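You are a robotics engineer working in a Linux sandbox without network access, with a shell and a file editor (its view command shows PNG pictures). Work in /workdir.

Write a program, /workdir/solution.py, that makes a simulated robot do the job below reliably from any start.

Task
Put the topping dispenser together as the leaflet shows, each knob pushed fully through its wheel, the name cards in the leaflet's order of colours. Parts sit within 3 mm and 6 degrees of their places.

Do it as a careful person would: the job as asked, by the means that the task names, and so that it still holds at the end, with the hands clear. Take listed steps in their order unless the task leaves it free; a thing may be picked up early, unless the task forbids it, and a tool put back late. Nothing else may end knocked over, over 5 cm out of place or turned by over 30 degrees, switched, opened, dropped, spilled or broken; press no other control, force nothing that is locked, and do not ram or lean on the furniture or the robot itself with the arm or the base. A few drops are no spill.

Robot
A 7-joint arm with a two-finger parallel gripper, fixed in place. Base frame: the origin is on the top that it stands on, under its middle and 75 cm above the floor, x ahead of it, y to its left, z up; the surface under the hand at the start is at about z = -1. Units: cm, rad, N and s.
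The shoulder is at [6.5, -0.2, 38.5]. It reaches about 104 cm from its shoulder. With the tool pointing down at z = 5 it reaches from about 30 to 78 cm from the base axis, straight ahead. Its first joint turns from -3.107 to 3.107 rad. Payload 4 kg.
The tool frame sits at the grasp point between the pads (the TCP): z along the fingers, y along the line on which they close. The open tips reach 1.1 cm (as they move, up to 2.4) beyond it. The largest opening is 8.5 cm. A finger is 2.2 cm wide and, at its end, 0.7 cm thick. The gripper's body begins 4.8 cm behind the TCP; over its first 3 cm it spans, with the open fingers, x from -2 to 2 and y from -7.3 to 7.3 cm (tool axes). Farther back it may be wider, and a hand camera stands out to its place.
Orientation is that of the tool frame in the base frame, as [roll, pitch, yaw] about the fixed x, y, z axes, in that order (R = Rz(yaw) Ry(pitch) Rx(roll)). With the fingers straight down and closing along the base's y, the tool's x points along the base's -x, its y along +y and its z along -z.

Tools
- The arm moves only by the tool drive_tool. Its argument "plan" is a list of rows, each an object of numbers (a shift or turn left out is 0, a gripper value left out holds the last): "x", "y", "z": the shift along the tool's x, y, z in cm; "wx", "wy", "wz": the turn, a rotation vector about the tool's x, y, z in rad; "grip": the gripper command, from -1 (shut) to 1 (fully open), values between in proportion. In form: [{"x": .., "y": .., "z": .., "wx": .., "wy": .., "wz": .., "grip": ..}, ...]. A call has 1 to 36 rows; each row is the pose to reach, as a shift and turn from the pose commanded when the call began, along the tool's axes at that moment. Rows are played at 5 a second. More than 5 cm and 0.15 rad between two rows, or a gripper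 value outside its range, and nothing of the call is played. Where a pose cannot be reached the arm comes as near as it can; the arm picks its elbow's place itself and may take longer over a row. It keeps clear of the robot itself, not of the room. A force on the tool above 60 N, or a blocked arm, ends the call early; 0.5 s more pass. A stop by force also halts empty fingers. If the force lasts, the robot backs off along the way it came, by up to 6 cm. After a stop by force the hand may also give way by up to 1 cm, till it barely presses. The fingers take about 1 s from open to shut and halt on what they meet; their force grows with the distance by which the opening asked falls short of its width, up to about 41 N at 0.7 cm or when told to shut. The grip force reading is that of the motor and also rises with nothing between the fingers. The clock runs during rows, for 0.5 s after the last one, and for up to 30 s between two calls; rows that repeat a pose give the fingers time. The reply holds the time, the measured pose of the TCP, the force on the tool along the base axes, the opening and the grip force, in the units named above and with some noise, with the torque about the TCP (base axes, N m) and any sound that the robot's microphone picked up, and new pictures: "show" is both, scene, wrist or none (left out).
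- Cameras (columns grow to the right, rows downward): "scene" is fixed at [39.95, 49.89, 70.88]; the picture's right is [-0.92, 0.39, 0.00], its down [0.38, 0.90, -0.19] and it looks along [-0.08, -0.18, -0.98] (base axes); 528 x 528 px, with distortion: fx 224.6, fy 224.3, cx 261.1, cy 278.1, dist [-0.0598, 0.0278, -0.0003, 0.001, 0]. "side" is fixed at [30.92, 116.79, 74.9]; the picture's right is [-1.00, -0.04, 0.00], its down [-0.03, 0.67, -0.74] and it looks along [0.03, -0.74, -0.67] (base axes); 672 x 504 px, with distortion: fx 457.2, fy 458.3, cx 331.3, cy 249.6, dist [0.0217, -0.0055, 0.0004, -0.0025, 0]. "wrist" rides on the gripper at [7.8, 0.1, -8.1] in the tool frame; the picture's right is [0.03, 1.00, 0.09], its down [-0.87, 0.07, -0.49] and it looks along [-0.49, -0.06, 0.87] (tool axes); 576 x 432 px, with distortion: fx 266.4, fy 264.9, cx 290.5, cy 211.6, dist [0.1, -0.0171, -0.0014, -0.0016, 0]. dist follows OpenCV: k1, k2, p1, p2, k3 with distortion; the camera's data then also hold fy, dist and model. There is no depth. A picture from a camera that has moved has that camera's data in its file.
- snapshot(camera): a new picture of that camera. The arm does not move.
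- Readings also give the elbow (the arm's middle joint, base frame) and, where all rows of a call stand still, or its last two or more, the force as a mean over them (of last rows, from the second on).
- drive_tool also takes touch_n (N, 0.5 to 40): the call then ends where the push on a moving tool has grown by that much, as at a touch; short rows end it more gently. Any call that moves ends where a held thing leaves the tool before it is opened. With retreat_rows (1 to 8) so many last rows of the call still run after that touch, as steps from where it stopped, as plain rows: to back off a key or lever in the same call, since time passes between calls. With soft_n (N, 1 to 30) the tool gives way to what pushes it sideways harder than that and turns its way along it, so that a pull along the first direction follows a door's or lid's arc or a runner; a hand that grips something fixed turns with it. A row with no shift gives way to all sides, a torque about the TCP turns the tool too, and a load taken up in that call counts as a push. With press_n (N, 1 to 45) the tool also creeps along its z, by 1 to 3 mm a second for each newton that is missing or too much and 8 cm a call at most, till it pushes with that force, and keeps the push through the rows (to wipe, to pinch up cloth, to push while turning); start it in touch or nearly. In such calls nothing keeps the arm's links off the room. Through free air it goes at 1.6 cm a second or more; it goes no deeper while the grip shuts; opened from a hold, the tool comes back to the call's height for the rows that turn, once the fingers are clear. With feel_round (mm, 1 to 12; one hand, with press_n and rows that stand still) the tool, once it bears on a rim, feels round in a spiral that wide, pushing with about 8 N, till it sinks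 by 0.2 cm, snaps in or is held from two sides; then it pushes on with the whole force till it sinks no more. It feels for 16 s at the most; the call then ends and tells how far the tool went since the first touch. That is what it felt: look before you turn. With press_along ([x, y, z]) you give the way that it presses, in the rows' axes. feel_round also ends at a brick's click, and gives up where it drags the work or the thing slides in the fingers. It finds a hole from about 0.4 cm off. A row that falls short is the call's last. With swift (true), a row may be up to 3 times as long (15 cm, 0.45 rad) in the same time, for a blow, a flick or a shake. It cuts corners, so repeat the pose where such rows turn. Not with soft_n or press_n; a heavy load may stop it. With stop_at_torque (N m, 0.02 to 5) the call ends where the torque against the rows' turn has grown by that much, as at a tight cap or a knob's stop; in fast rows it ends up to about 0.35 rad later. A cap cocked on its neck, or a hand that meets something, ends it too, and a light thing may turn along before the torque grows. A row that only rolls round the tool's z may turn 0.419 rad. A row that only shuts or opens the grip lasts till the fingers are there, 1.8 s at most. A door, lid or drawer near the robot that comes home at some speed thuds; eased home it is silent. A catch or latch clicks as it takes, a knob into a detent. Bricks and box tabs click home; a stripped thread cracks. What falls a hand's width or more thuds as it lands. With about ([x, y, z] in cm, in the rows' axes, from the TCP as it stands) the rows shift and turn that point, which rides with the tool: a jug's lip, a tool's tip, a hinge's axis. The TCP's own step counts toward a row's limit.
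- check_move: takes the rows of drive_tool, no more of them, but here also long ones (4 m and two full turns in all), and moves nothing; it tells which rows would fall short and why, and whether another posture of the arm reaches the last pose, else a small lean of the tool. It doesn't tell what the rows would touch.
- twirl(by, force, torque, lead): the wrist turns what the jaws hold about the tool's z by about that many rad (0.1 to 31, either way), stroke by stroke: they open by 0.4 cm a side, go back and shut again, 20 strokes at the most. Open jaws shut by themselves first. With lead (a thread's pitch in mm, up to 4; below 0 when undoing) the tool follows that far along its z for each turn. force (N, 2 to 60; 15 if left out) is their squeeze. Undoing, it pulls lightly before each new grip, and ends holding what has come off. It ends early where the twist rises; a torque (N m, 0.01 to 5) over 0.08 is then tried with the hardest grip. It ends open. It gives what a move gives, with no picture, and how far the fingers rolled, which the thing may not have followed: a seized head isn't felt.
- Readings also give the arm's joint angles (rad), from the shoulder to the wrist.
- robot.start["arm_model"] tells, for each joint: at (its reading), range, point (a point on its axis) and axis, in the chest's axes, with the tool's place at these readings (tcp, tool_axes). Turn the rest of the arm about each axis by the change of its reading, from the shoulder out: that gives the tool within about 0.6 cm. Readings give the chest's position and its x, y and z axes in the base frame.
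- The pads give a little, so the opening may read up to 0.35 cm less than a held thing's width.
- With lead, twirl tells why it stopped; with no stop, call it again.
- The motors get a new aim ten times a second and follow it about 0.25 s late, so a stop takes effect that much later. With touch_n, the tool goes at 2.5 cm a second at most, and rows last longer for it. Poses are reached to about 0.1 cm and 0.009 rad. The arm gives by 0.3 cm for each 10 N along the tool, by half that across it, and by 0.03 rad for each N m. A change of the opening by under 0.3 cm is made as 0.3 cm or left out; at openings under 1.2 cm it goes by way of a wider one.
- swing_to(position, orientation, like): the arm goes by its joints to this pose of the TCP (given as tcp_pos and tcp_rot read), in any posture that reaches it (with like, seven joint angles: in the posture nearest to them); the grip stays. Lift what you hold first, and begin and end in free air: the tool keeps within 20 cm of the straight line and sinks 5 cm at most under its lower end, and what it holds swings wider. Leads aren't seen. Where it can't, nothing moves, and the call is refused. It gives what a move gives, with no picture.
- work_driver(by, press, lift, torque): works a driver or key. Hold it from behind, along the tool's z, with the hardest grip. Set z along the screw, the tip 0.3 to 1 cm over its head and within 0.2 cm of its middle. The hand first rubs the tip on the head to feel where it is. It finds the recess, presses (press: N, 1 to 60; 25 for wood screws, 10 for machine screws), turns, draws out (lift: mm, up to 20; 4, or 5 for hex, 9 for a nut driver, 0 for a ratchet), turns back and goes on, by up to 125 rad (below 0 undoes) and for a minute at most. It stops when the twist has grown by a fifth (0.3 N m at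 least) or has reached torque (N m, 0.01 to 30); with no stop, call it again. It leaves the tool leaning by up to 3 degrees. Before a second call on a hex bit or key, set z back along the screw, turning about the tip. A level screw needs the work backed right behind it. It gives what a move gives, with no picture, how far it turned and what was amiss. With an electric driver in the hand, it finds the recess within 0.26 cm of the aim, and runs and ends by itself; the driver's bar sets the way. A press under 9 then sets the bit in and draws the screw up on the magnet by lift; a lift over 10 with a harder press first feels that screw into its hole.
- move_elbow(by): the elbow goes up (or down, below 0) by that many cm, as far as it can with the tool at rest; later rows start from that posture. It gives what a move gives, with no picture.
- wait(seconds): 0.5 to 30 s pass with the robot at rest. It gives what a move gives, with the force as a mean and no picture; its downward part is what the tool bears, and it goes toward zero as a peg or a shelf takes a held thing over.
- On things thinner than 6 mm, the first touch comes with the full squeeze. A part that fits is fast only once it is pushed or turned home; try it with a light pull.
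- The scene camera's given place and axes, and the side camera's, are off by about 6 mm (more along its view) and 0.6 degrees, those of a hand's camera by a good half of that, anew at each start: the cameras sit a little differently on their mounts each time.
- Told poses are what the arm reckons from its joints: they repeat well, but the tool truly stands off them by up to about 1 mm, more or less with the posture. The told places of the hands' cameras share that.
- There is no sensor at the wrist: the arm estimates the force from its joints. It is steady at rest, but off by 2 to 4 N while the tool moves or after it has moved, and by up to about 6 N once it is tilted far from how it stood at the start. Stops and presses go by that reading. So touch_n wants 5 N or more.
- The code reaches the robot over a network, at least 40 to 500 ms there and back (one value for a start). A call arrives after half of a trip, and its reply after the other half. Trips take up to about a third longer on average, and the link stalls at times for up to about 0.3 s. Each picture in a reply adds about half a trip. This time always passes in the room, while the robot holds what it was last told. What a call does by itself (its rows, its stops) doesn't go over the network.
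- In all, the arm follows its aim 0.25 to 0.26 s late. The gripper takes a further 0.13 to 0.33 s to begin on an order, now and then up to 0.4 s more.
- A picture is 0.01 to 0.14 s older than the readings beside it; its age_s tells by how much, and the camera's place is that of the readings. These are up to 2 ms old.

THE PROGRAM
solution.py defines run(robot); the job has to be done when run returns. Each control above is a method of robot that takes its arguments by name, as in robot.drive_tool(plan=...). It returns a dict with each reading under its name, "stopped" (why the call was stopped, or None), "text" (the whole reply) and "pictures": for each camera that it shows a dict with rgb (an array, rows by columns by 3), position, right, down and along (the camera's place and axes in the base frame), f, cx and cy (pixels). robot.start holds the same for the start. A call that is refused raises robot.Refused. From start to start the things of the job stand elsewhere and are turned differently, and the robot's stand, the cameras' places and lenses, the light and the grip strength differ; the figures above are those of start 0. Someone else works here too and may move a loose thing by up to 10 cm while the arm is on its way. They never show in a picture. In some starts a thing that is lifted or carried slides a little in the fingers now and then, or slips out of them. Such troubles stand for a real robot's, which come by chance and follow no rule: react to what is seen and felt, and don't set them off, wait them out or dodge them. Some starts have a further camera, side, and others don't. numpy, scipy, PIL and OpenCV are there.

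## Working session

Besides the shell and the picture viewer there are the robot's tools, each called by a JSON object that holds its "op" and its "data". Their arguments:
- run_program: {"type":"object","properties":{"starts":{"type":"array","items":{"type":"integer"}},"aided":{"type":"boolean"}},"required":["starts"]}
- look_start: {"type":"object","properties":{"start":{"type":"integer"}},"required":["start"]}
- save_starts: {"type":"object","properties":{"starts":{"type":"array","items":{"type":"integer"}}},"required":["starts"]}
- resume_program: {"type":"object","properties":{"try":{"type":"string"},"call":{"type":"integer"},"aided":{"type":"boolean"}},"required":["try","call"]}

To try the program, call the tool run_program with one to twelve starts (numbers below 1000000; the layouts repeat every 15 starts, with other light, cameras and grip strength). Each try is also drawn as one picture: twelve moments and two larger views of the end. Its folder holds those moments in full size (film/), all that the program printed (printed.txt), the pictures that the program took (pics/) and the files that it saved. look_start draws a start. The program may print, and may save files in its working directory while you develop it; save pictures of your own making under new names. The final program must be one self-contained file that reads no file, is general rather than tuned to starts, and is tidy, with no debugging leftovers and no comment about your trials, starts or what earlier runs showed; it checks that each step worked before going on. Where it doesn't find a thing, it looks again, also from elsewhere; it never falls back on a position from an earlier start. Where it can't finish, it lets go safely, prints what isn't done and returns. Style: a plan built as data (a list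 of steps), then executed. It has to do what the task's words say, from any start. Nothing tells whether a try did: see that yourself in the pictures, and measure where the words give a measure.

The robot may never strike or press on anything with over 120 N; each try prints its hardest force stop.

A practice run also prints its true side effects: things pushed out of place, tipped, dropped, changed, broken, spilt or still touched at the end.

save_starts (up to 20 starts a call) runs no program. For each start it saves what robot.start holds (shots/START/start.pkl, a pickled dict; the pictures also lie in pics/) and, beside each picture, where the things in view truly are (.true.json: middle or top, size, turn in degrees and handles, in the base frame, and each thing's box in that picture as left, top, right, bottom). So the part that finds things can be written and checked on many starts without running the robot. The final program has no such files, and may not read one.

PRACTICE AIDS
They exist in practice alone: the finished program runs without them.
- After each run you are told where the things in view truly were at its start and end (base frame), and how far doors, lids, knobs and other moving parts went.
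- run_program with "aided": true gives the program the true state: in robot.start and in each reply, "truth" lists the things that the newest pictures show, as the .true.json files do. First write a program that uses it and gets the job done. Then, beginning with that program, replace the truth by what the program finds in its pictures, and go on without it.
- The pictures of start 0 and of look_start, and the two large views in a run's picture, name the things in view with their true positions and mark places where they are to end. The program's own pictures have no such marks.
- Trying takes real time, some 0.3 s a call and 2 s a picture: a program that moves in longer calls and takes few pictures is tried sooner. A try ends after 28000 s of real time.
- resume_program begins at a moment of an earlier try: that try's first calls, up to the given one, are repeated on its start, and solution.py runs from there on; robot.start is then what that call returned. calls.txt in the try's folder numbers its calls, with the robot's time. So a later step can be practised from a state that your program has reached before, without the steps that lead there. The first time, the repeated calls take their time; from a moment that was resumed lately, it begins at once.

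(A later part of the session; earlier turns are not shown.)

{"op": "run_program", "data": {"starts": [38,46,50,54,56,61,62,63]}}

```text
start 38: the program ran to its end; ended at 1767 s after 762 calls; force stops 0; side effects: none; picture: runs/049_start38/film.png
truly, at the start (base frame, cm): topping dispenser stand middle [25.6, 26.0, 4.2], turned 114.0 degrees; crumb catcher middle [44.6, 28.8, 0.7], turned 100.0 degrees; granola name card middle [32.7, 64.7, 2.0], turned -89.0 degrees; wheel chute middle [16.2, 47.1, 3.2], turned 108.0 degrees; portion wheel middle [16.6, 67.1, 1.9], turned 78.0 degrees; dispenser knob middle [39.7, 49.7, 2.1], turned 91.0 degrees; topping hopper middle [50.6, -16.0, 5.6], turned 130.0 degrees; hopper lid middle [49.9, 2.3, 1.5], turned 111.0 degrees; raisins name card middle [32.9, 57.1, 2.0], turned -89.0 degrees; wheel chute middle [18.8, 56.7, 3.2], turned 121.0 degrees; portion wheel middle [51.4, 60.5, 1.9], turned 91.0 degrees; dispenser knob middle [38.9, 57.7, 2.1], turned 69.0 degrees; topping hopper middle [37.4, -18.0, 5.6], turned 74.0 degrees; hopper lid middle [39.0, -3.0, 1.5], turned 77.0 degrees; almonds name card middle [33.0, 49.5, 2.0], turned 91.0 degrees; wheel chute middle [50.4, 49.4, 3.2], turned 96.0 degrees
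truly, at the end (base frame, cm): topping dispenser stand middle [25.4, 25.9, 4.2], turned 114.0 degrees; crumb catcher middle [26.5, 26.4, 1.3], turned 114.0 degrees; granola name card middle [34.3, 18.4, 8.2], turned 114.0 degrees; wheel chute middle [28.5, 15.8, 10.2], turned 114.0 degrees; portion wheel middle [28.6, 15.7, 12.1], turned 113.0 degrees; dispenser knob middle [30.0, 16.3, 12.0], turned 113.0 degrees; topping hopper middle [19.9, 35.1, 18.6], turned 112.0 degrees; hopper lid middle [19.9, 35.1, 25.2], turned 112.0 degrees; raisins name card middle [30.1, 28.0, 8.2], turned -67.0 degrees; wheel chute middle [24.2, 25.4, 10.2], turned 112.0 degrees; portion wheel middle [24.2, 25.5, 12.0], turned 112.0 degrees; dispenser knob middle [25.6, 26.0, 11.9], turned 112.0 degrees; topping hopper middle [24.2, 25.4, 18.6], turned 110.0 degrees; hopper lid middle [24.2, 25.4, 25.2], turned 110.0 degrees; almonds name card middle [25.9, 37.6, 8.2], turned 114.0 degrees; wheel chute middle [19.9, 35.1, 10.2], turned 114.0 degrees

start 46: the program ran to its end; ended at 1948 s after 806 calls; force stops 0; side effects: none; picture: runs/049_start46/film.png
truly, at the start (base frame, cm): topping dispenser stand middle [28.4, 21.9, 4.0], turned 84.0 degrees; crumb catcher middle [50.3, 18.9, 0.5], turned 85.0 degrees; granola name card middle [35.8, 53.5, 1.8], turned 81.0 degrees; wheel chute middle [24.2, 47.5, 3.0], turned 94.0 degrees; portion wheel middle [22.6, 66.7, 1.8], turned 70.0 degrees; dispenser knob middle [39.9, 44.1, 2.0], turned 102.0 degrees; topping hopper middle [52.4, -19.1, 5.5], turned 91.0 degrees; hopper lid middle [51.0, -7.4, 1.4], turned 87.0 degrees; raisins name card middle [34.5, 46.0, 1.8], turned -99.0 degrees; wheel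 chute middle [29.2, 55.5, 3.0], turned 62.0 degrees; portion wheel middle [53.4, 56.4, 1.8], turned 104.0 degrees; dispenser knob middle [41.3, 50.6, 2.0], turned 98.0 degrees; topping hopper middle [38.7, -15.8, 5.5], turned 95.0 degrees; hopper lid middle [39.9, -2.9, 1.4], turned 78.0 degrees; almonds name card middle [37.0, 61.0, 1.8], turned 81.0 degrees; wheel chute middle [54.7, 44.6, 3.0], turned 73.0 degrees
truly, at the end (base frame, cm): topping dispenser stand middle [28.1, 21.9, 4.0], turned 83.0 degrees; crumb catcher middle [29.3, 21.8, 1.1], turned 83.0 degrees; granola name card middle [32.0, 10.9, 8.0], turned 84.0 degrees; wheel chute middle [26.8, 22.1, 10.0], turned 84.0 degrees; portion wheel middle [25.6, 11.7, 11.9], turned 84.0 degrees; dispenser knob middle [27.1, 11.5, 11.8], turned 85.0 degrees; topping hopper middle [28.0, 32.5, 18.4], turned 84.0 degrees; hopper lid middle [26.9, 22.2, 25.0], turned 84.0 degrees; raisins name card middle [33.2, 21.3, 8.0], turned -96.0 degrees; wheel chute middle [28.0, 32.5, 10.0], turned 84.0 degrees; portion wheel middle [26.8, 22.2, 11.8], turned 85.0 degrees; dispenser knob middle [28.3, 22.1, 11.8], turned 85.0 degrees; topping hopper middle [26.8, 22.2, 18.4], turned 84.0 degrees; hopper lid middle [27.9, 32.6, 25.0], turned 84.0 degrees; almonds name card middle [34.4, 31.8, 8.0], turned -96.0 degrees; wheel chute middle [25.6, 11.6, 10.0], turned 83.0 degrees
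[189] wheel (right): it isn't where it was
[603] lid (right): it slipped out of the fingers
[715] purple card (middle): it has slid too far in the fingers

start 50: the program ran to its end; ended at 1956 s after 906 calls; force stops 0; side effects: none; picture: runs/049_start50/film.png
truly, at the start (base frame, cm): topping dispenser stand middle [30.9, -1.0, 3.6], turned 49.0 degrees; crumb catcher middle [47.5, -15.8, 0.1], turned 27.0 degrees; granola name card middle [55.0, 13.4, 1.4], turned -133.0 degrees; wheel chute middle [46.6, 15.7, 2.6], turned 61.0 degrees; portion wheel middle [51.3, 22.8, 1.3], turned 40.0 degrees; dispenser knob middle [60.1, 9.8, 1.5], turned 59.0 degrees; topping hopper middle [19.3, -46.3, 5.0], turned 45.0 degrees; hopper lid middle [29.6, -36.3, 0.9], turned 40.0 degrees; raisins name card middle [60.2, 18.9, 1.4], turned -133.0 degrees; wheel chute middle [63.6, -2.4, 2.6], turned 13.0 degrees; portion wheel middle [72.5, -1.1, 1.3], turned 23.0 degrees; dispenser knob middle [65.1, 14.3, 1.5], turned 47.0 degrees; topping hopper middle [10.6, -36.7, 5.0], turned 62.0 degrees; hopper lid middle [23.2, -26.2, 0.9], turned 35.0 degrees; almonds name card middle [65.5, 24.4, 1.4], turned -133.0 degrees; wheel chute middle [81.3, 8.0, 2.6], turned 48.0 degrees
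truly, at the end (base frame, cm): topping dispenser stand middle [30.5, -0.7, 3.6], turned 47.0 degrees; crumb catcher middle [31.4, -1.5, 0.7], turned 47.0 degrees; granola name card middle [55.0, 13.4, 1.4], turned -133.0 degrees; wheel chute middle [29.6, 0.1, 9.6], turned 47.0 degrees; portion wheel middle [22.5, -7.6, 11.4], turned 48.0 degrees; dispenser knob middle [60.1, 9.8, 1.5], turned 59.0 degrees; topping hopper middle [19.3, -46.3, 5.0], turned 45.0 degrees; hopper lid middle [29.6, -36.3, 0.9], turned 40.0 degrees; raisins name card middle [60.2, 18.9, 1.4], turned -133.0 degrees; wheel chute middle [22.5, -7.5, 9.6], turned 47.0 degrees; portion wheel middle [36.7, 7.8, 11.3], turned 47.0 degrees; dispenser knob middle [65.1, 14.3, 1.5], turned 47.0 degrees; topping hopper middle [10.6, -36.7, 5.0], turned 62.0 degrees; hopper lid middle [23.2, -26.2, 0.9], turned 35.0 degrees; almonds name card middle [65.5, 24.4, 1.4], turned -133.0 degrees; wheel chute middle [36.7, 7.9, 9.6], turned 47.0 degrees
[267] wheel (middle): it didn't go in
RuntimeError("NOT DONE knob (left) it doesn't sit in its place")

start 54: the program ran to its end; ended at 2076 s after 656 calls; force stops 4, the hardest at 67 N; side effects: none; picture: runs/049_start54/film.png
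truly, at the start (base frame, cm): topping dispenser stand middle [24.9, 18.4, 3.8], turned 79.0 degrees; crumb catcher middle [45.4, 23.7, 0.3], turned 95.0 degrees; granola name card middle [22.5, 61.5, 1.6], turned 113.0 degrees; wheel chute middle [46.1, 43.3, 2.8], turned 97.0 degrees; portion wheel middle [20.1, 45.9, 1.5], turned 107.0 degrees; dispenser knob middle [34.2, 48.8, 1.7], turned 80.0 degrees; topping hopper middle [56.3, -14.8, 5.2], turned 97.0 degrees; hopper lid middle [51.3, 3.0, 1.1], turned 101.0 degrees; raisins name card middle [25.5, 54.5, 1.6], turned -66.0 degrees; wheel chute middle [9.9, 43.5, 2.8], turned 119.0 degrees; portion wheel middle [43.0, 55.3, 1.5], turned 85.0 degrees; dispenser knob middle [32.3, 57.0, 1.7], turned 111.0 degrees; topping hopper middle [42.1, -18.6, 5.2], turned 85.0 degrees; hopper lid middle [39.6, -0.5, 1.1], turned 121.0 degrees; almonds name card middle [28.5, 47.5, 1.6], turned 113.0 degrees; wheel chute middle [44.2, 64.3, 2.8], turned 68.0 degrees
truly, at the end (base frame, cm): topping dispenser stand middle [24.2, 18.2, 3.8], turned 77.0 degrees; crumb catcher middle [25.3, 17.9, 0.9], turned 77.0 degrees; granola name card middle [22.5, 61.5, 1.6], turned 113.0 degrees; wheel chute middle [22.9, 18.5, 9.8], turned 77.0 degrees; portion wheel middle [25.2, 28.7, 11.5], turned 78.0 degrees; dispenser knob middle [21.7, 6.6, 12.2], turned 81.0 degrees; topping hopper middle [56.3, -14.8, 5.2], turned 97.0 degrees; hopper lid middle [51.3, 3.0, 1.1], turned 101.0 degrees; raisins name card middle [25.5, 54.5, 1.6], turned -66.0 degrees; wheel chute middle [20.4, 7.5, 10.6], turned 79.0 degrees; portion wheel middle [22.9, 18.4, 11.5], turned 77.0 degrees; dispenser knob middle [32.3, 57.0, 1.7],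 turned 111.0 degrees; topping hopper middle [42.1, -18.6, 5.2], turned 85.0 degrees; hopper lid middle [29.4, -20.1, 1.1], turned 79.0 degrees; almonds name card middle [28.5, 47.5, 1.6], turned 113.0 degrees; wheel chute middle [25.3, 28.6, 9.8], turned 77.0 degrees
[396] knob (left): it doesn't show in its place
[545] chute (left): it doesn't show in its place
[647] chute (left): it wasn't found
RuntimeError('TOO LONG')

start 56: the program ran to its end; ended at 2405 s after 892 calls; force stops 0; side effects: none; picture: runs/049_start56/film.png
truly, at the start (base frame, cm): topping dispenser stand middle [29.0, -21.9, 3.5], turned 27.0 degrees; crumb catcher middle [37.2, -35.9, 0.0], turned 25.0 degrees; granola name card middle [62.2, -1.6, 1.3], turned -143.0 degrees; wheel chute middle [43.3, 2.0, 2.5], turned 35.0 degrees; portion wheel middle [78.5, -15.8, 1.2], turned 34.0 degrees; dispenser knob middle [54.0, -14.9, 1.4], turned -12.0 degrees; topping hopper middle [6.2, -56.2, 4.9], turned 22.0 degrees; hopper lid middle [16.1, -49.6, 0.8], turned 38.0 degrees; raisins name card middle [50.0, -10.7, 1.3], turned -143.0 degrees; wheel chute middle [53.8, 0.8, 2.5], turned 6.0 degrees; portion wheel middle [63.1, -22.3, 1.2], turned 45.0 degrees; dispenser knob middle [60.1, -11.4, 1.4], turned -31.0 degrees; topping hopper middle [0.0, -43.8, 4.9], turned 21.0 degrees; hopper lid middle [10.9, -39.1, 0.8], turned 27.0 degrees; almonds name card middle [56.1, -6.1, 1.3], turned -143.0 degrees; wheel chute middle [69.9, -19.7, 2.5], turned 24.0 degrees
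truly, at the end (base frame, cm): topping dispenser stand middle [28.9, -21.7, 3.5], turned 27.0 degrees; crumb catcher middle [29.3, -22.8, 0.6], turned 27.0 degrees; granola name card middle [21.8, -31.1, 7.5], turned -153.0 degrees; wheel chute middle [28.3, -20.6, 9.5], turned 27.0 degrees; portion wheel middle [37.7, -15.7, 11.3], turned 27.0 degrees; dispenser knob middle [38.4, -17.1, 11.2], turned 28.0 degrees; topping hopper middle [37.7, -15.8, 17.9], turned 26.0 degrees; hopper lid middle [18.9, -25.2, 24.5], turned 26.0 degrees; raisins name card middle [31.2, -26.3, 7.5], turned -153.0 degrees; wheel chute middle [37.7, -15.8, 9.5], turned 27.0 degrees; portion wheel middle [18.9, -25.3, 11.3], turned 26.0 degrees; dispenser knob middle [29.0, -22.0, 11.3], turned 27.0 degrees; topping hopper middle [28.3, -20.5, 17.9], turned 28.0 degrees; hopper lid middle [37.7, -15.8, 24.5], turned 26.0 degrees; almonds name card middle [40.5, -21.5, 7.5], turned -153.0 degrees; wheel chute middle [18.9, -25.3, 9.5], turned 26.0 degrees

start 61: the program ran to its end; ended at 2298 s after 916 calls; force stops 0; side effects: none; picture: runs/049_start61/film.png
truly, at the start (base frame, cm): topping dispenser stand middle [28.4, 21.9, 4.0], turned 84.0 degrees; crumb catcher middle [50.3, 18.8, 0.5], turned 85.0 degrees; granola name card middle [35.8, 53.5, 1.8], turned 81.0 degrees; wheel chute middle [24.2, 47.5, 3.0], turned 94.0 degrees; portion wheel middle [22.6, 66.7, 1.8], turned 70.0 degrees; dispenser knob middle [39.9, 44.1, 2.0], turned 102.0 degrees; topping hopper middle [52.4, -19.1, 5.5], turned 91.0 degrees; hopper lid middle [51.0, -7.4, 1.4], turned 87.0 degrees; raisins name card middle [34.5, 46.0, 1.8], turned -99.0 degrees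; wheel chute middle [29.2, 55.5, 3.0], turned 62.0 degrees; portion wheel middle [53.4, 56.4, 1.8], turned 104.0 degrees; dispenser knob middle [41.3, 50.6, 2.0], turned 98.0 degrees; topping hopper middle [38.7, -15.8, 5.5], turned 95.0 degrees; hopper lid middle [39.9, -2.9, 1.4], turned 78.0 degrees; almonds name card middle [37.0, 61.0, 1.8], turned 81.0 degrees; wheel chute middle [54.7, 44.6, 3.0], turned 73.0 degrees
truly, at the end (base frame, cm): topping dispenser stand middle [28.2, 21.9, 4.0], turned 84.0 degrees; crumb catcher middle [29.4, 21.8, 1.1], turned 84.0 degrees; granola name card middle [32.1, 11.0, 8.0], turned 84.0 degrees; wheel chute middle [26.9, 22.1, 10.0], turned 84.0 degrees; portion wheel middle [28.0, 32.5, 11.9], turned 84.0 degrees; dispenser knob middle [28.4, 22.0, 11.8], turned 85.0 degrees; topping hopper middle [28.0, 32.6, 18.4], turned 85.0 degrees; hopper lid middle [27.0, 22.1, 25.0], turned 85.0 degrees; raisins name card middle [33.3, 21.3, 8.0], turned -96.0 degrees; wheel chute middle [28.1, 32.6, 10.0], turned 84.0 degrees; portion wheel middle [25.7, 11.7, 11.9], turned -96.0 degrees; dispenser knob middle [27.3, 11.5, 11.8], turned 84.0 degrees; topping hopper middle [26.9, 22.1, 18.4], turned 85.0 degrees; hopper lid middle [28.0, 32.6, 25.0], turned 85.0 degrees; almonds name card middle [34.4, 31.9, 8.0], turned -96.0 degrees; wheel chute middle [25.7, 11.6, 10.0], turned 83.0 degrees
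[236] wheel (left): it slipped out of the fingers
[313] wheel (right): it can't be made out between the fingers
[704] lid (right): it slipped out of the fingers

start 62: the program ran to its end; ended at 1769 s after 770 calls; force stops 0; side effects: none; picture: runs/049_start62/film.png
truly, at the start (base frame, cm): topping dispenser stand middle [36.2, 12.7, 4.3], turned 46.0 degrees; crumb catcher middle [56.3, 0.2, 0.8], turned 55.0 degrees; granola name card middle [66.5, 37.0, 2.1], turned -127.0 degrees; wheel chute middle [83.8, 28.5, 3.3], turned 58.0 degrees; portion wheel middle [54.6, 39.5, 2.1], turned 27.0 degrees; dispenser knob middle [64.1, 21.9, 2.2], turned 57.0 degrees; topping hopper middle [33.7, -33.9, 5.7], turned 60.0 degrees; hopper lid middle [44.6, -23.7, 1.6], turned 33.0 degrees; raisins name card middle [61.9, 30.9, 2.1], turned 53.0 degrees; wheel chute middle [75.3, 14.3, 3.3], turned 13.0 degrees; portion wheel middle [81.6, 22.1, 2.1], turned 58.0 degrees; dispenser knob middle [67.2, 26.0, 2.2], turned 51.0 degrees; topping hopper middle [23.5, -29.6, 5.7], turned 47.0 degrees; hopper lid middle [34.5, -16.7, 1.6], turned 55.0 degrees; almonds name card middle [57.3, 24.8, 2.1], turned 53.0 degrees; wheel chute middle [62.5, 45.6, 3.3], turned 89.0 degrees
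truly, at the end (base frame, cm): topping dispenser stand middle [35.9, 12.9, 4.3], turned 46.0 degrees; crumb catcher middle [36.8, 12.1, 1.4], turned 46.0 degrees; granola name card middle [32.2, 1.9, 8.3], turned 46.0 degrees; wheel chute middle [42.2, 21.5, 10.3], turned -134.0 degrees; portion wheel middle [27.8, 6.3, 12.2], turned 48.0 degrees; dispenser knob middle [28.9, 5.2, 12.1], turned 48.0 degrees; topping hopper middle [35.0, 13.9, 18.7], turned 47.0 degrees; hopper lid middle [35.0, 14.0, 25.3], turned 47.0 degrees; raisins name card middle [39.6, 9.3, 8.3], turned 46.0 degrees; wheel chute middle [27.7, 6.3, 10.3], turned 46.0 degrees; portion wheel middle [42.2, 21.5, 12.2], turned 49.0 degrees; dispenser knob middle [36.1, 12.9, 12.1], turned 47.0 degrees; topping hopper middle [42.2, 21.5, 18.7], turned 46.0 degrees; hopper lid middle [42.1, 21.5, 25.3], turned 46.0 degrees; almonds name card middle [46.8, 16.9, 8.3], turned 46.0 degrees; wheel chute middle [35.0, 13.9, 10.3], turned 47.0 degrees
[168] wheel (left): the fingers didn't close on it
[543] hopper (right): there is no clear way for the hand

start 63: the program ran to its end; ended at 1732 s after 760 calls; force stops 0; side effects: none; picture: runs/049_start63/film.png
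truly, at the start (base frame, cm): topping dispenser stand middle [28.1, 13.4, 4.3], turned 88.0 degrees; crumb catcher middle [49.3, 15.3, 0.8], turned 98.0 degrees; granola name card middle [31.6, 46.4, 2.1], turned -88.0 degrees; wheel chute middle [26.1, 38.5, 3.3], turned 99.0 degrees; portion wheel middle [51.5, 39.2, 2.0], turned 81.0 degrees; dispenser knob middle [39.4, 46.2, 2.2], turned 101.0 degrees; topping hopper middle [53.3, -22.7, 5.7], turned 75.0 degrees; hopper lid middle [49.5, -7.4, 1.6], turned 76.0 degrees; raisins name card middle [31.0, 61.6, 2.1], turned -88.0 degrees; wheel chute middle [20.8, 49.4, 3.3], turned 65.0 degrees; portion wheel middle [19.3, 62.3, 2.0], turned 96.0 degrees; dispenser knob middle [37.5, 52.0, 2.2], turned 87.0 degrees; topping hopper middle [35.5, -21.6, 5.7], turned 96.0 degrees; hopper lid middle [37.2, -10.5, 1.6], turned 90.0 degrees; almonds name card middle [31.3, 54.0, 2.1], turned -88.0 degrees; wheel chute middle [51.5, 46.5, 3.3], turned 73.0 degrees
truly, at the end (base frame, cm): topping dispenser stand middle [27.9, 13.4, 4.3], turned 88.0 degrees; crumb catcher middle [29.1, 13.5, 1.4], turned 88.0 degrees; granola name card middle [32.7, 2.7, 8.3], turned -91.0 degrees; wheel chute middle [26.3, 3.0, 10.3], turned 87.0 degrees; portion wheel middle [26.4, 2.9, 12.2], turned 86.0 degrees; dispenser knob middle [27.9, 2.8, 12.1], turned 86.0 degrees; topping hopper middle [27.0, 24.0, 18.7], turned 88.0 degrees; hopper lid middle [26.7, 13.6, 25.3], turned 87.0 degrees; raisins name card middle [33.0, 13.2, 8.3], turned 88.0 degrees; wheel chute middle [26.7, 13.5, 10.3], turned 87.0 degrees; portion wheel middle [26.7, 13.5, 12.2], turned 88.0 degrees; dispenser knob middle [28.2, 13.5, 12.1], turned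 88.0 degrees; topping hopper middle [26.3, 3.0, 18.7], turned 175.0 degrees; hopper lid middle [27.0, 23.9, 25.3], turned 88.0 degrees; almonds name card middle [33.3, 23.7, 8.3], turned -92.0 degrees; wheel chute middle [27.0, 23.9, 10.3], turned 88.0 degrees
[51] crumb catcher (middle): the fingers didn't close on it
[496] hopper (right): it slipped out of the fingers
```

```bash
cd /workdir/dev; grep -h " take \|TROUBLE\|driven\|STEP\|lay_down\|measure" ../runs/049_start50/log.txt | awk '{n=substr($1,2)+0} n>160' | cut -c1-130 | head -70
```

```text
[169 431s]   measure chute (right) 0.83 0.05 0.01 0.02 / -0.1 0.1 -0.2
[169 431s] STEP 5 wheel (left) 05:38:47
[169 431s]  take wheel [51.3 22.8  1.3] tilt 20 w 2.45
[213 522s]   measure wheel (left) 0.79 0.03 -0.01 -0.02 / -0.1 17.2 0.0
[213 522s] STEP 6 wheel (middle) 05:39:57
[213 522s]  take wheel [61.2 29.1  1.3] tilt 10 w 2.45
[267 621s] TROUBLE in insert it didn't go in
[267 621s]  lay_down [ 49.3 -16.    1.3]
[285 663s] STEP 7 chute (middle) 05:41:48
[289 676s]   measure chute (middle) 0.81 0.03 -0.03 0.01 / 0.1 -0.0 -0.4
[289 676s]  take wheel [ 49.4 -16.    1.3] tilt 10 w 2.45
[309 718s]   measure wheel (middle) 0.79 0.09 -0.06 -0.03 / -0.1 5.7 0.3
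[309 718s] STEP 8 wheel (right) 05:42:22
[309 718s]  take wheel [72.5 -1.1  1.3] tilt 0 w 2.45
[329 768s]   measure wheel (right) 0.77 -0.11 -0.00 -0.04 / 0.1 -15.6 0.1
[329 768s] STEP 9 knob (left) 05:42:57
[329 768s]  take knob [70.3 18.8  1.5] tilt 10 w 1.95
[400 921s]  driven 5.1/0/1 5.1/0/1 5.1/0/1 5.1/1/2 5.1/2/2 5.0/2/3 5.1/2/3 5.1/2/3 5.1/2/3 5.1/3/4 5.0/3/4 4.5/2/2 4.5/3/3 4.5/3/3
[405 929s]   measure knob (left) 0.67 -0.18 -4.79 -1.70 / 29.7 -1.6 -3.3
[408 937s]   measure knob (left) 0.72 -0.19 -4.81 -1.73 / 29.9 -1.8 -3.3
[410 954s]   measure knob (left) 0.72 -0.17 -4.78 -1.72 / 29.8 -2.1 -3.5
[410 954s]  take knob [ 27.1 -12.1   9.7] tilt 31 w 1.95
[457 1071s]  driven 4.3/0/0 4.3/0/0 4.3/0/1 4.3/0/1 4.3/2/2 4.3/2/3 4.3/2/3 4.3/3/4 4.3/3/4 4.2/5/6 4.2/4/7 4.2/4/6 4.2/4/6 4.2/3/
[463 1085s]   measure knob (left) 0.72 -0.05 -4.86 -1.43 / 24.9 -0.4 -0.5
[466 1094s]   measure knob (left) 0.72 -0.05 -4.86 -1.46 / 25.6 1.0 0.3
[468 1110s]   measure knob (left) 0.73 -0.04 -4.85 -1.46 / 25.4 0.5 -0.2
[468 1110s]  take knob [ 27.  -11.8   9.9] tilt 38 w 1.95
[503 1227s]  driven 4.2/0/0 4.1/1/2 3.9/2/4 3.6/2/3 3.3/1/2 3.1/1/2 2.8/2/2 2.6/2/2 2.3/1/1 2.1/1/2 1.8/1/1 1.5/1/3 1.3/2/5 1.0/2/
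[509 1238s]   measure knob (left) 0.68 0.06 -1.18 -0.08 / 6.3 1.4 0.4
[512 1247s]   measure knob (left) 0.69 -0.00 -1.17 -0.11 / 5.2 2.6 1.6
[514 1254s]   measure knob (left) 0.7 0.01 -1.15 -0.10 / 5.3 3.6 1.7
[514 1254s]  take knob [24.4 -9.1 11.3] tilt 11 w 1.95
[547 1299s]  driven 1.2/-0/-2 1.3/-0/-2 1.3/-0/-2 1.3/-1/-4 1.4/-2/-4 1.4/-2/-5 1.4/-3/-5 1.5/-3/-5 1.5/-4/-5 1.5/-3/-4 1.5/-3/-4 
[552 1310s]   measure knob (left) 0.77 0.13 -1.26 -0.03 / 1.2 0.6 -1.2
[555 1318s]   measure knob (left) 0.71 0.13 -1.24 -0.06 / 1.6 1.2 -0.6
[557 1324s]   measure knob (left) 0.71 0.13 -1.22 -0.03 / 3.3 1.5 -0.2
[557 1324s]  take knob [24.4 -9.3 11.2] tilt 11 w 1.95
[590 1379s]  driven 1.2/-0/-1 1.2/-0/0 1.2/-0/0 1.3/-1/-1 1.3/-2/-2 1.3/-2/-2 1.3/-3/-2 1.4/-3/-3 1.4/-3/-3 1.4/-3/-3 1.4/-3/-3 1.
[595 1390s]   measure knob (left) 0.78 0.11 -1.32 0.04 / -0.9 0.4 -1.6
[598 1398s]   measure knob (left) 0.74 0.11 -1.32 0.01 / -0.9 0.8 -1.3
[600 1403s]   measure knob (left) 0.69 0.11 -1.32 0.02 / -0.8 1.9 -1.1
[600 1403s]  take knob [24.4 -9.4 11.2] tilt 11 w 1.95
[633 1459s]  driven 1.3/-1/-2 1.3/-1/-3 1.4/-2/-3 1.4/-3/-4 1.4/-3/-4 1.5/-3/-5 1.5/-3/-5 1.5/-3/-5 1.5/-3/-5 1.6/-3/-4 1.6/-3/-4 
[638 1470s]   measure knob (left) 0.74 0.08 -1.31 -0.00 / -0.3 0.7 -1.9
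[641 1478s]   measure knob (left) 0.71 0.08 -1.30 -0.03 / 0.1 2.6 -1.1
[643 1483s]   measure knob (left) 0.72 0.07 -1.29 -0.04 / 0.2 3.0 -1.0
[643 1483s]  take knob [24.4 -9.4 11.2] tilt 11 w 1.95
[676 1538s]  driven 1.3/-0/-2 1.3/-0/-2 1.3/-0/-2 1.4/-1/-4 1.4/-2/-4 1.4/-3/-5 1.4/-3/-6 1.4/-3/-6 1.5/-3/-6 1.5/-4/-5 1.5/-3/-5 
[681 1550s]   measure knob (left) 0.73 0.04 -1.34 0.01 / -2.3 0.6 -1.6
[684 1558s]   measure knob (left) 0.71 0.09 -1.33 -0.05 / -1.7 0.1 -1.9
[686 1563s]   measure knob (left) 0.74 0.06 -1.28 -0.05 / -0.2 1.7 -1.4
[686 1563s]  take knob [24.4 -9.5 11.2] tilt 11 w 1.95
[719 1619s]  driven 1.3/-1/-2 1.4/-1/-3 1.4/-1/-3 1.4/-2/-4 1.4/-3/-5 1.5/-4/-5 1.5/-3/-5 1.5/-3/-5 1.5/-4/-5 1.6/-3/-5 1.6/-3/-5 
[724 1630s]   measure knob (left) 0.66 0.10 -1.37 0.04 / -1.6 1.1 -1.6
[727 1638s]   measure knob (left) 0.73 0.16 -1.34 0.04 / -0.6 2.6 -1.9
[729 1643s]   measure knob (left) 0.7 0.12 -1.33 0.02 / -0.5 4.8 -1.5
[729 1643s]  take knob [24.4 -9.5 11.2] tilt 11 w 1.95
[768 1705s]  driven 1.3/-1/-1 1.3/-1/-1 1.3/-1/-1 1.3/-1/-2 1.3/-2/-2 1.4/-2/-3 1.4/-3/-3 1.4/-4/-3 1.4/-4/-3 1.5/-4/-4 1.5/-4/-3 
[773 1716s]   measure knob (left) 0.69 -0.09 -1.33 0.01 / 0.2 -1.2 1.0
[776 1724s]   measure knob (left) 0.66 -0.13 -1.34 -0.05 / -0.4 -2.1 1.8
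[778 1729s]   measure knob (left) 0.68 0.16 -1.34 -0.00 / -0.1 4.2 -1.9
[778 1729s]  take knob [24.5 -9.4 11.2] tilt 11 w 1.95
[811 1783s]  driven 1.3/-1/-1 1.3/-1/-1 1.3/-1/-1 1.3/-2/-2 1.3/-2/-2 1.4/-2/-3 1.4/-3/-3 1.4/-4/-3 1.4/-4/-3 1.5/-4/-4 1.5/-4/-4 
[816 1795s]   measure knob (left) 0.68 0.12 -1.30 -0.02 / 1.7 3.2 -1.5
[819 1802s]   measure knob (left) 0.68 -0.10 -1.29 -0.11 / 1.5 -1.6 1.6
[821 1807s]   measure knob (left) 0.68 0.09 -1.24 0.01 / 5.0 5.0 -0.7
[821 1807s]  take knob [24.5 -9.3 11.2] tilt 11 w 1.95
[860 1868s]  driven 1.3/-0/-1 1.3/-0/-1 1.3/-0/-1 1.3/-0/-2 1.3/-1/-2 1.3/-1/-2 1.4/-2/-3 1.4/-3/-3 1.4/-3/-4 1.5/-3/-4 1.5/-3/-3 
[865 1880s]   measure knob (left) 0.73 -0.12 -1.35 -0.06 / -2.0 -1.9 0.8
[868 1887s]   measure knob (left) 0.74 0.08 -1.35 -0.05 / -1.5 4.1 -1.0
```

```bash
cd /workdir/dev; grep -h " take \|TROUBLE\|push arm\|STEP\|lay_down\|measure\|force on the tool\|held\|blocked" ../runs/049_start54/log.txt | awk '{n=substr($1,2)+0} n>255 && n<420' | sed 's/ [0-9]*s\]//; s/  */ /g' | cut -c1-150 | head -90
```

```text
[256 take knob [16.4 49.5 0.6] tilt 32 w 1.95
[263 held 0.74 0.08 -0.01 -0.05 / 0.1 0.3 -0.0
[271 held 0.81 0.01 -0.00 -0.01 / 0.1 0.4 -0.1
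[273 held 0.75 0.01 0.00 -0.01 / 0.0 0.2 0.0
[275 held 0.78 -0.01 -0.00 0.00 / -0.0 0.1 -0.0
[277 push arm -4.96 short 5.10 lean 0.8 kink 1.3 dip 0.5 F 2 give 0.08 Fz 1 w 1.91 head [1.98 1.18]
[279 push arm -4.69 short 4.85 lean 0.9 kink 1.9 dip 0.5 F 6 give 0.16 Fz 4 w 1.91 head [1.97 1.18]
[281 push arm -4.32 short 4.54 lean 1.8 kink 3.7 dip 0.5 F 5 give 0.14 Fz 3 w 1.91 head [1.95 1.17]
[283 push arm -4.17 short 4.41 lean 3.2 kink 5.6 dip 1.1 F 8 give 0.33 Fz 6 w 1.94 head [1.9 1.15]
[285 push arm -3.89 short 4.02 lean 1.8 kink 4.1 dip 2.6 F 8 give 0.31 Fz 6 w 2.02 head [1.83 1.14]
[287 push arm -3.57 short 3.70 lean 1.2 kink 2.6 dip 3.4 F 7 give 0.27 Fz 7 w 2.02 head [1.79 1.15]
[289 push arm -3.33 short 3.39 lean 0.7 kink 1.2 dip 3.5 F 10 give 0.36 Fz 7 w 1.94 head [1.73 1.15]
[291 push arm -3.00 short 3.13 lean 0.9 kink 1.5 dip 2.8 F 8 give 0.27 Fz 6 w 1.94 head [1.7 1.15]
[293 push arm -2.71 short 2.87 lean 1.4 kink 1.9 dip 2.3 F 9 give 0.31 Fz 6 w 1.94 head [1.66 1.13]
[295 push arm -2.42 short 2.58 lean 1.3 kink 1.7 dip 2.0 F 7 give 0.31 Fz 6 w 1.94 head [1.65 1.11]
[297 push arm -2.13 short 2.29 lean 0.9 kink 1.5 dip 1.6 F 8 give 0.30 Fz 6 w 1.91 head [1.63 1.1 ]
[299 push arm -1.82 short 2.01 lean 1.1 kink 1.7 dip 1.1 F 8 give 0.30 Fz 6 w 1.91 head [1.61 1.09]
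[301 push arm -1.49 short 1.69 lean 1.3 kink 2.0 dip 0.7 F 8 give 0.27 Fz 5 w 1.91 head [1.6 1.09]
[303 push arm -1.18 short 1.38 lean 1.3 kink 1.9 dip 0.5 F 9 give 0.29 Fz 5 w 1.91 head [1.57 1.09]
[305 push arm -0.83 short 1.02 lean 1.3 kink 1.8 dip 0.5 F 8 give 0.25 Fz 6 w 1.91 head [1.57 1.09]
[312 measure knob (left) 0.76 -0.08 -1.18 -0.11 / 4.6 -0.6 3.4
[315 measure knob (left) 0.76 -0.05 -1.18 -0.12 / 4.3 -1.3 3.3
[317 measure knob (left) 0.73 -0.06 -1.18 -0.10 / 4.5 -0.2 3.8
[317 take knob [24.1 8.1 11.5] tilt 30 w 1.95
[325 push arm -1.06 short 1.08 lean 0.5 kink -0.0 dip 3.0 F 3 give 0.21 Fz 4 w 1.91 head [0.04 3.24]
[327 push arm -0.85 short 0.83 lean 0.6 kink 1.1 dip 3.0 F 6 give 0.35 Fz 6 w 1.91 head [0. 3.21]
[329 push arm -0.58 short 0.57 lean 0.7 kink 1.1 dip 3.0 F 7 give 0.33 Fz 6 w 1.91 head [-0.01 3.18]
[331 push arm -0.30 short 0.33 lean 1.2 kink 1.3 dip 3.0 F 7 give 0.31 Fz 4 w 1.91 head [-0.06 3.15]
[333 push arm -0.11 short 0.23 lean 2.1 kink 1.2 dip 3.0 F 8 give 0.40 Fz 8 w 1.91 head [-0.1 3.12]
[335 push arm 0.00 short 0.17 lean 2.3 kink 2.8 dip -0.8 F 10 give 0.52 Fz 7 w 1.91 head [-0.17 3.09]
[337 push arm 0.12 short 0.19 lean 2.4 kink 2.6 dip -2.0 F 11 give 0.55 Fz 5 w 1.91 head [-0.23 3.05]
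[339 push arm 0.22 short 0.23 lean 2.5 kink 2.3 dip -2.0 F 11 give 0.59 Fz 5 w 1.91 head [-0.26 3.02]
[341 push arm 0.39 short 0.21 lean 2.8 kink 2.0 dip -1.0 F 10 give 0.55 Fz 7 w 1.91 head [-0.3 2.98]
[343 push arm 0.53 short 0.23 lean 3.1 kink 2.1 dip -1.5 F 11 give 0.61 Fz 7 w 1.91 head [-0.33 2.96]
[345 push arm 0.69 short 0.26 lean 4.0 kink 2.5 dip -0.9 F 11 give 0.62 Fz 10 w 1.91 head [-0.36 2.95]
[347 push arm 0.84 short 0.24 lean 4.8 kink 3.6 dip 0.3 F 15 give 0.66 Fz 16 w 1.91 head [-0.39 2.95]
[349 push arm 0.91 short 0.27 lean 5.1 kink 3.8 dip -0.1 F 16 give 0.77 Fz 18 w 1.91 head [-0.4 2.94]
[351 push arm 1.01 short 0.26 lean 5.7 kink 4.6 dip 1.1 F 14 give 0.73 Fz 20 w 1.91 head [-0.42 2.95]
[353 push arm 1.16 short 0.21 lean 5.7 kink 7.7 dip 1.5 F 15 give 0.71 Fz 21 w 1.91 head [-0.45 2.94]
[355 push arm 1.13 short 0.19 lean 4.9 kink 8.4 dip -1.6 F 18 give 0.92 Fz 17 w 1.91 head [-0.45 2.95]
[357 push arm 1.23 short 0.19 lean 5.0 kink 7.1 dip -2.0 F 16 give 0.86 Fz 18 w 1.91 head [-0.49 2.94]
[359 push arm 1.37 short 0.21 lean 5.4 kink 6.9 dip -2.0 F 16 give 0.82 Fz 18 w 1.91 head [-0.5 2.94]
[361 push arm 1.48 short 0.24 lean 6.2 kink 5.8 dip -1.6 F 18 give 0.88 Fz 22 w 1.91 head [-0.51 2.94]
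[363 push arm 1.63 short 0.25 lean 7.3 kink 6.2 dip 0.8 F 18 give 0.86 Fz 23 w 1.91 head [-0.53 2.95]
[365 push arm 1.66 short 0.20 lean 6.3 kink 5.4 dip 3.2 F 19 give 0.00 Fz 29 w 1.87 head [-0.58 2.97]
[366 drive_tool 28 [25.31 8.91 14.98] F [10.1, -0.7, 6.3] w 1.94 21.6 stopped in row 15: the force on the tool passed its limit at 64 N (the readings 
[367 push arm 1.16 short 0.22 lean 7.1 kink 5.8 dip 2.6 F 10 give 0.59 Fz 6 w 1.94 head [-0.64 2.96]
[369 push arm 1.35 short 0.23 lean 3.9 kink 4.1 dip -0.7 F 10 give 0.62 Fz 7 w 1.91 head [-0.61 3.01]
[371 push arm 1.81 short 0.23 lean 6.3 kink 4.5 dip 0.4 F 14 give 0.70 Fz 14 w 1.91 head [-0.62 3.01]
[373 push arm 2.13 short 0.27 lean 8.1 kink 5.4 dip -0.0 F 17 give 0.00 Fz 20 w 1.94 head [-0.65 3. ]
[374 drive_tool 25 [24.87 8.64 15.32] F [10.3, -2.2, 5.5] w 1.94 21.0 stopped in row 9: the force on the tool passed its limit at 67 N (the readings a
[375 push arm 1.51 short 0.35 lean 9.0 kink 6.2 dip 2.4 F 11 give 0.00 Fz 5 w 1.94 head [-0.72 2.94]
[377 push arm 1.78 short 0.44 lean 8.6 kink 6.5 dip 4.1 F 24 give 0.00 Fz 39 w 1.91 head [-0.73 2.98]
[378 drive_tool 27 [24.88 9.18 15.01] F [10.8, -1.4, 8.9] w 1.91 20.8 stopped in row 3: the force on the tool passed its limit at 60 N (the readings a
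[379 push arm 1.43 short 0.35 lean 7.5 kink 1.1 dip 5.9 F 11 give 0.43 Fz 9 w 1.91 head [-0.67 3.01]
[381 push arm 1.65 short 0.23 lean 5.3 kink 1.0 dip 6.4 F 17 give 0.00 Fz 33 w 1.91 head [-0.78 2.92]
[382 drive_tool 27 [24.98 8.48 15.13] F [8.0, 0.9, 8.9] w 1.91 21.0 stopped in row 10: the force on the tool passed its limit at 62 N (the readings ar
[383 push arm 1.20 short 0.10 lean 3.7 kink -0.0 dip 6.8 F 8 give 0.54 Fz 9 w 1.91 head [-0.78 2.92]
[391 measure knob (left) 0.37 0.18 -2.92 -0.48 / 11.2 1.2 1.1
[394 measure knob (left) 0.36 -0.35 -1.13 0.06 / -2.0 1.5 -0.4
[396 measure knob (left) 0.39 -0.37 -0.13 0.06 / -1.8 1.8 3.0
[396 TROUBLE in advance it doesn't show in its place
[400 measure knob (left) 0.44 -0.56 -0.29 -0.03 / 3.0 -0.7 -4.5
[403 measure knob (left) 0.49 -0.44 -0.27 0.06 / -7.6 -0.0 3.8
[406 measure knob (left) 0.39 -0.46 -0.21 0.09 / -6.9 -0.3 3.6
[416 drive_tool 6 [16.02 18.93 21.64] F [-1.4, 1.3, 0.8] w 2.3 0.1 stopped in row 2: the arm was blocked (arm near the robot's body); the commanded po
[416 TROUBLE in go the arm didn't get there (stopped in row 2: the arm was blocked (arm near the robot's body); the commanded pose is now the measured
```

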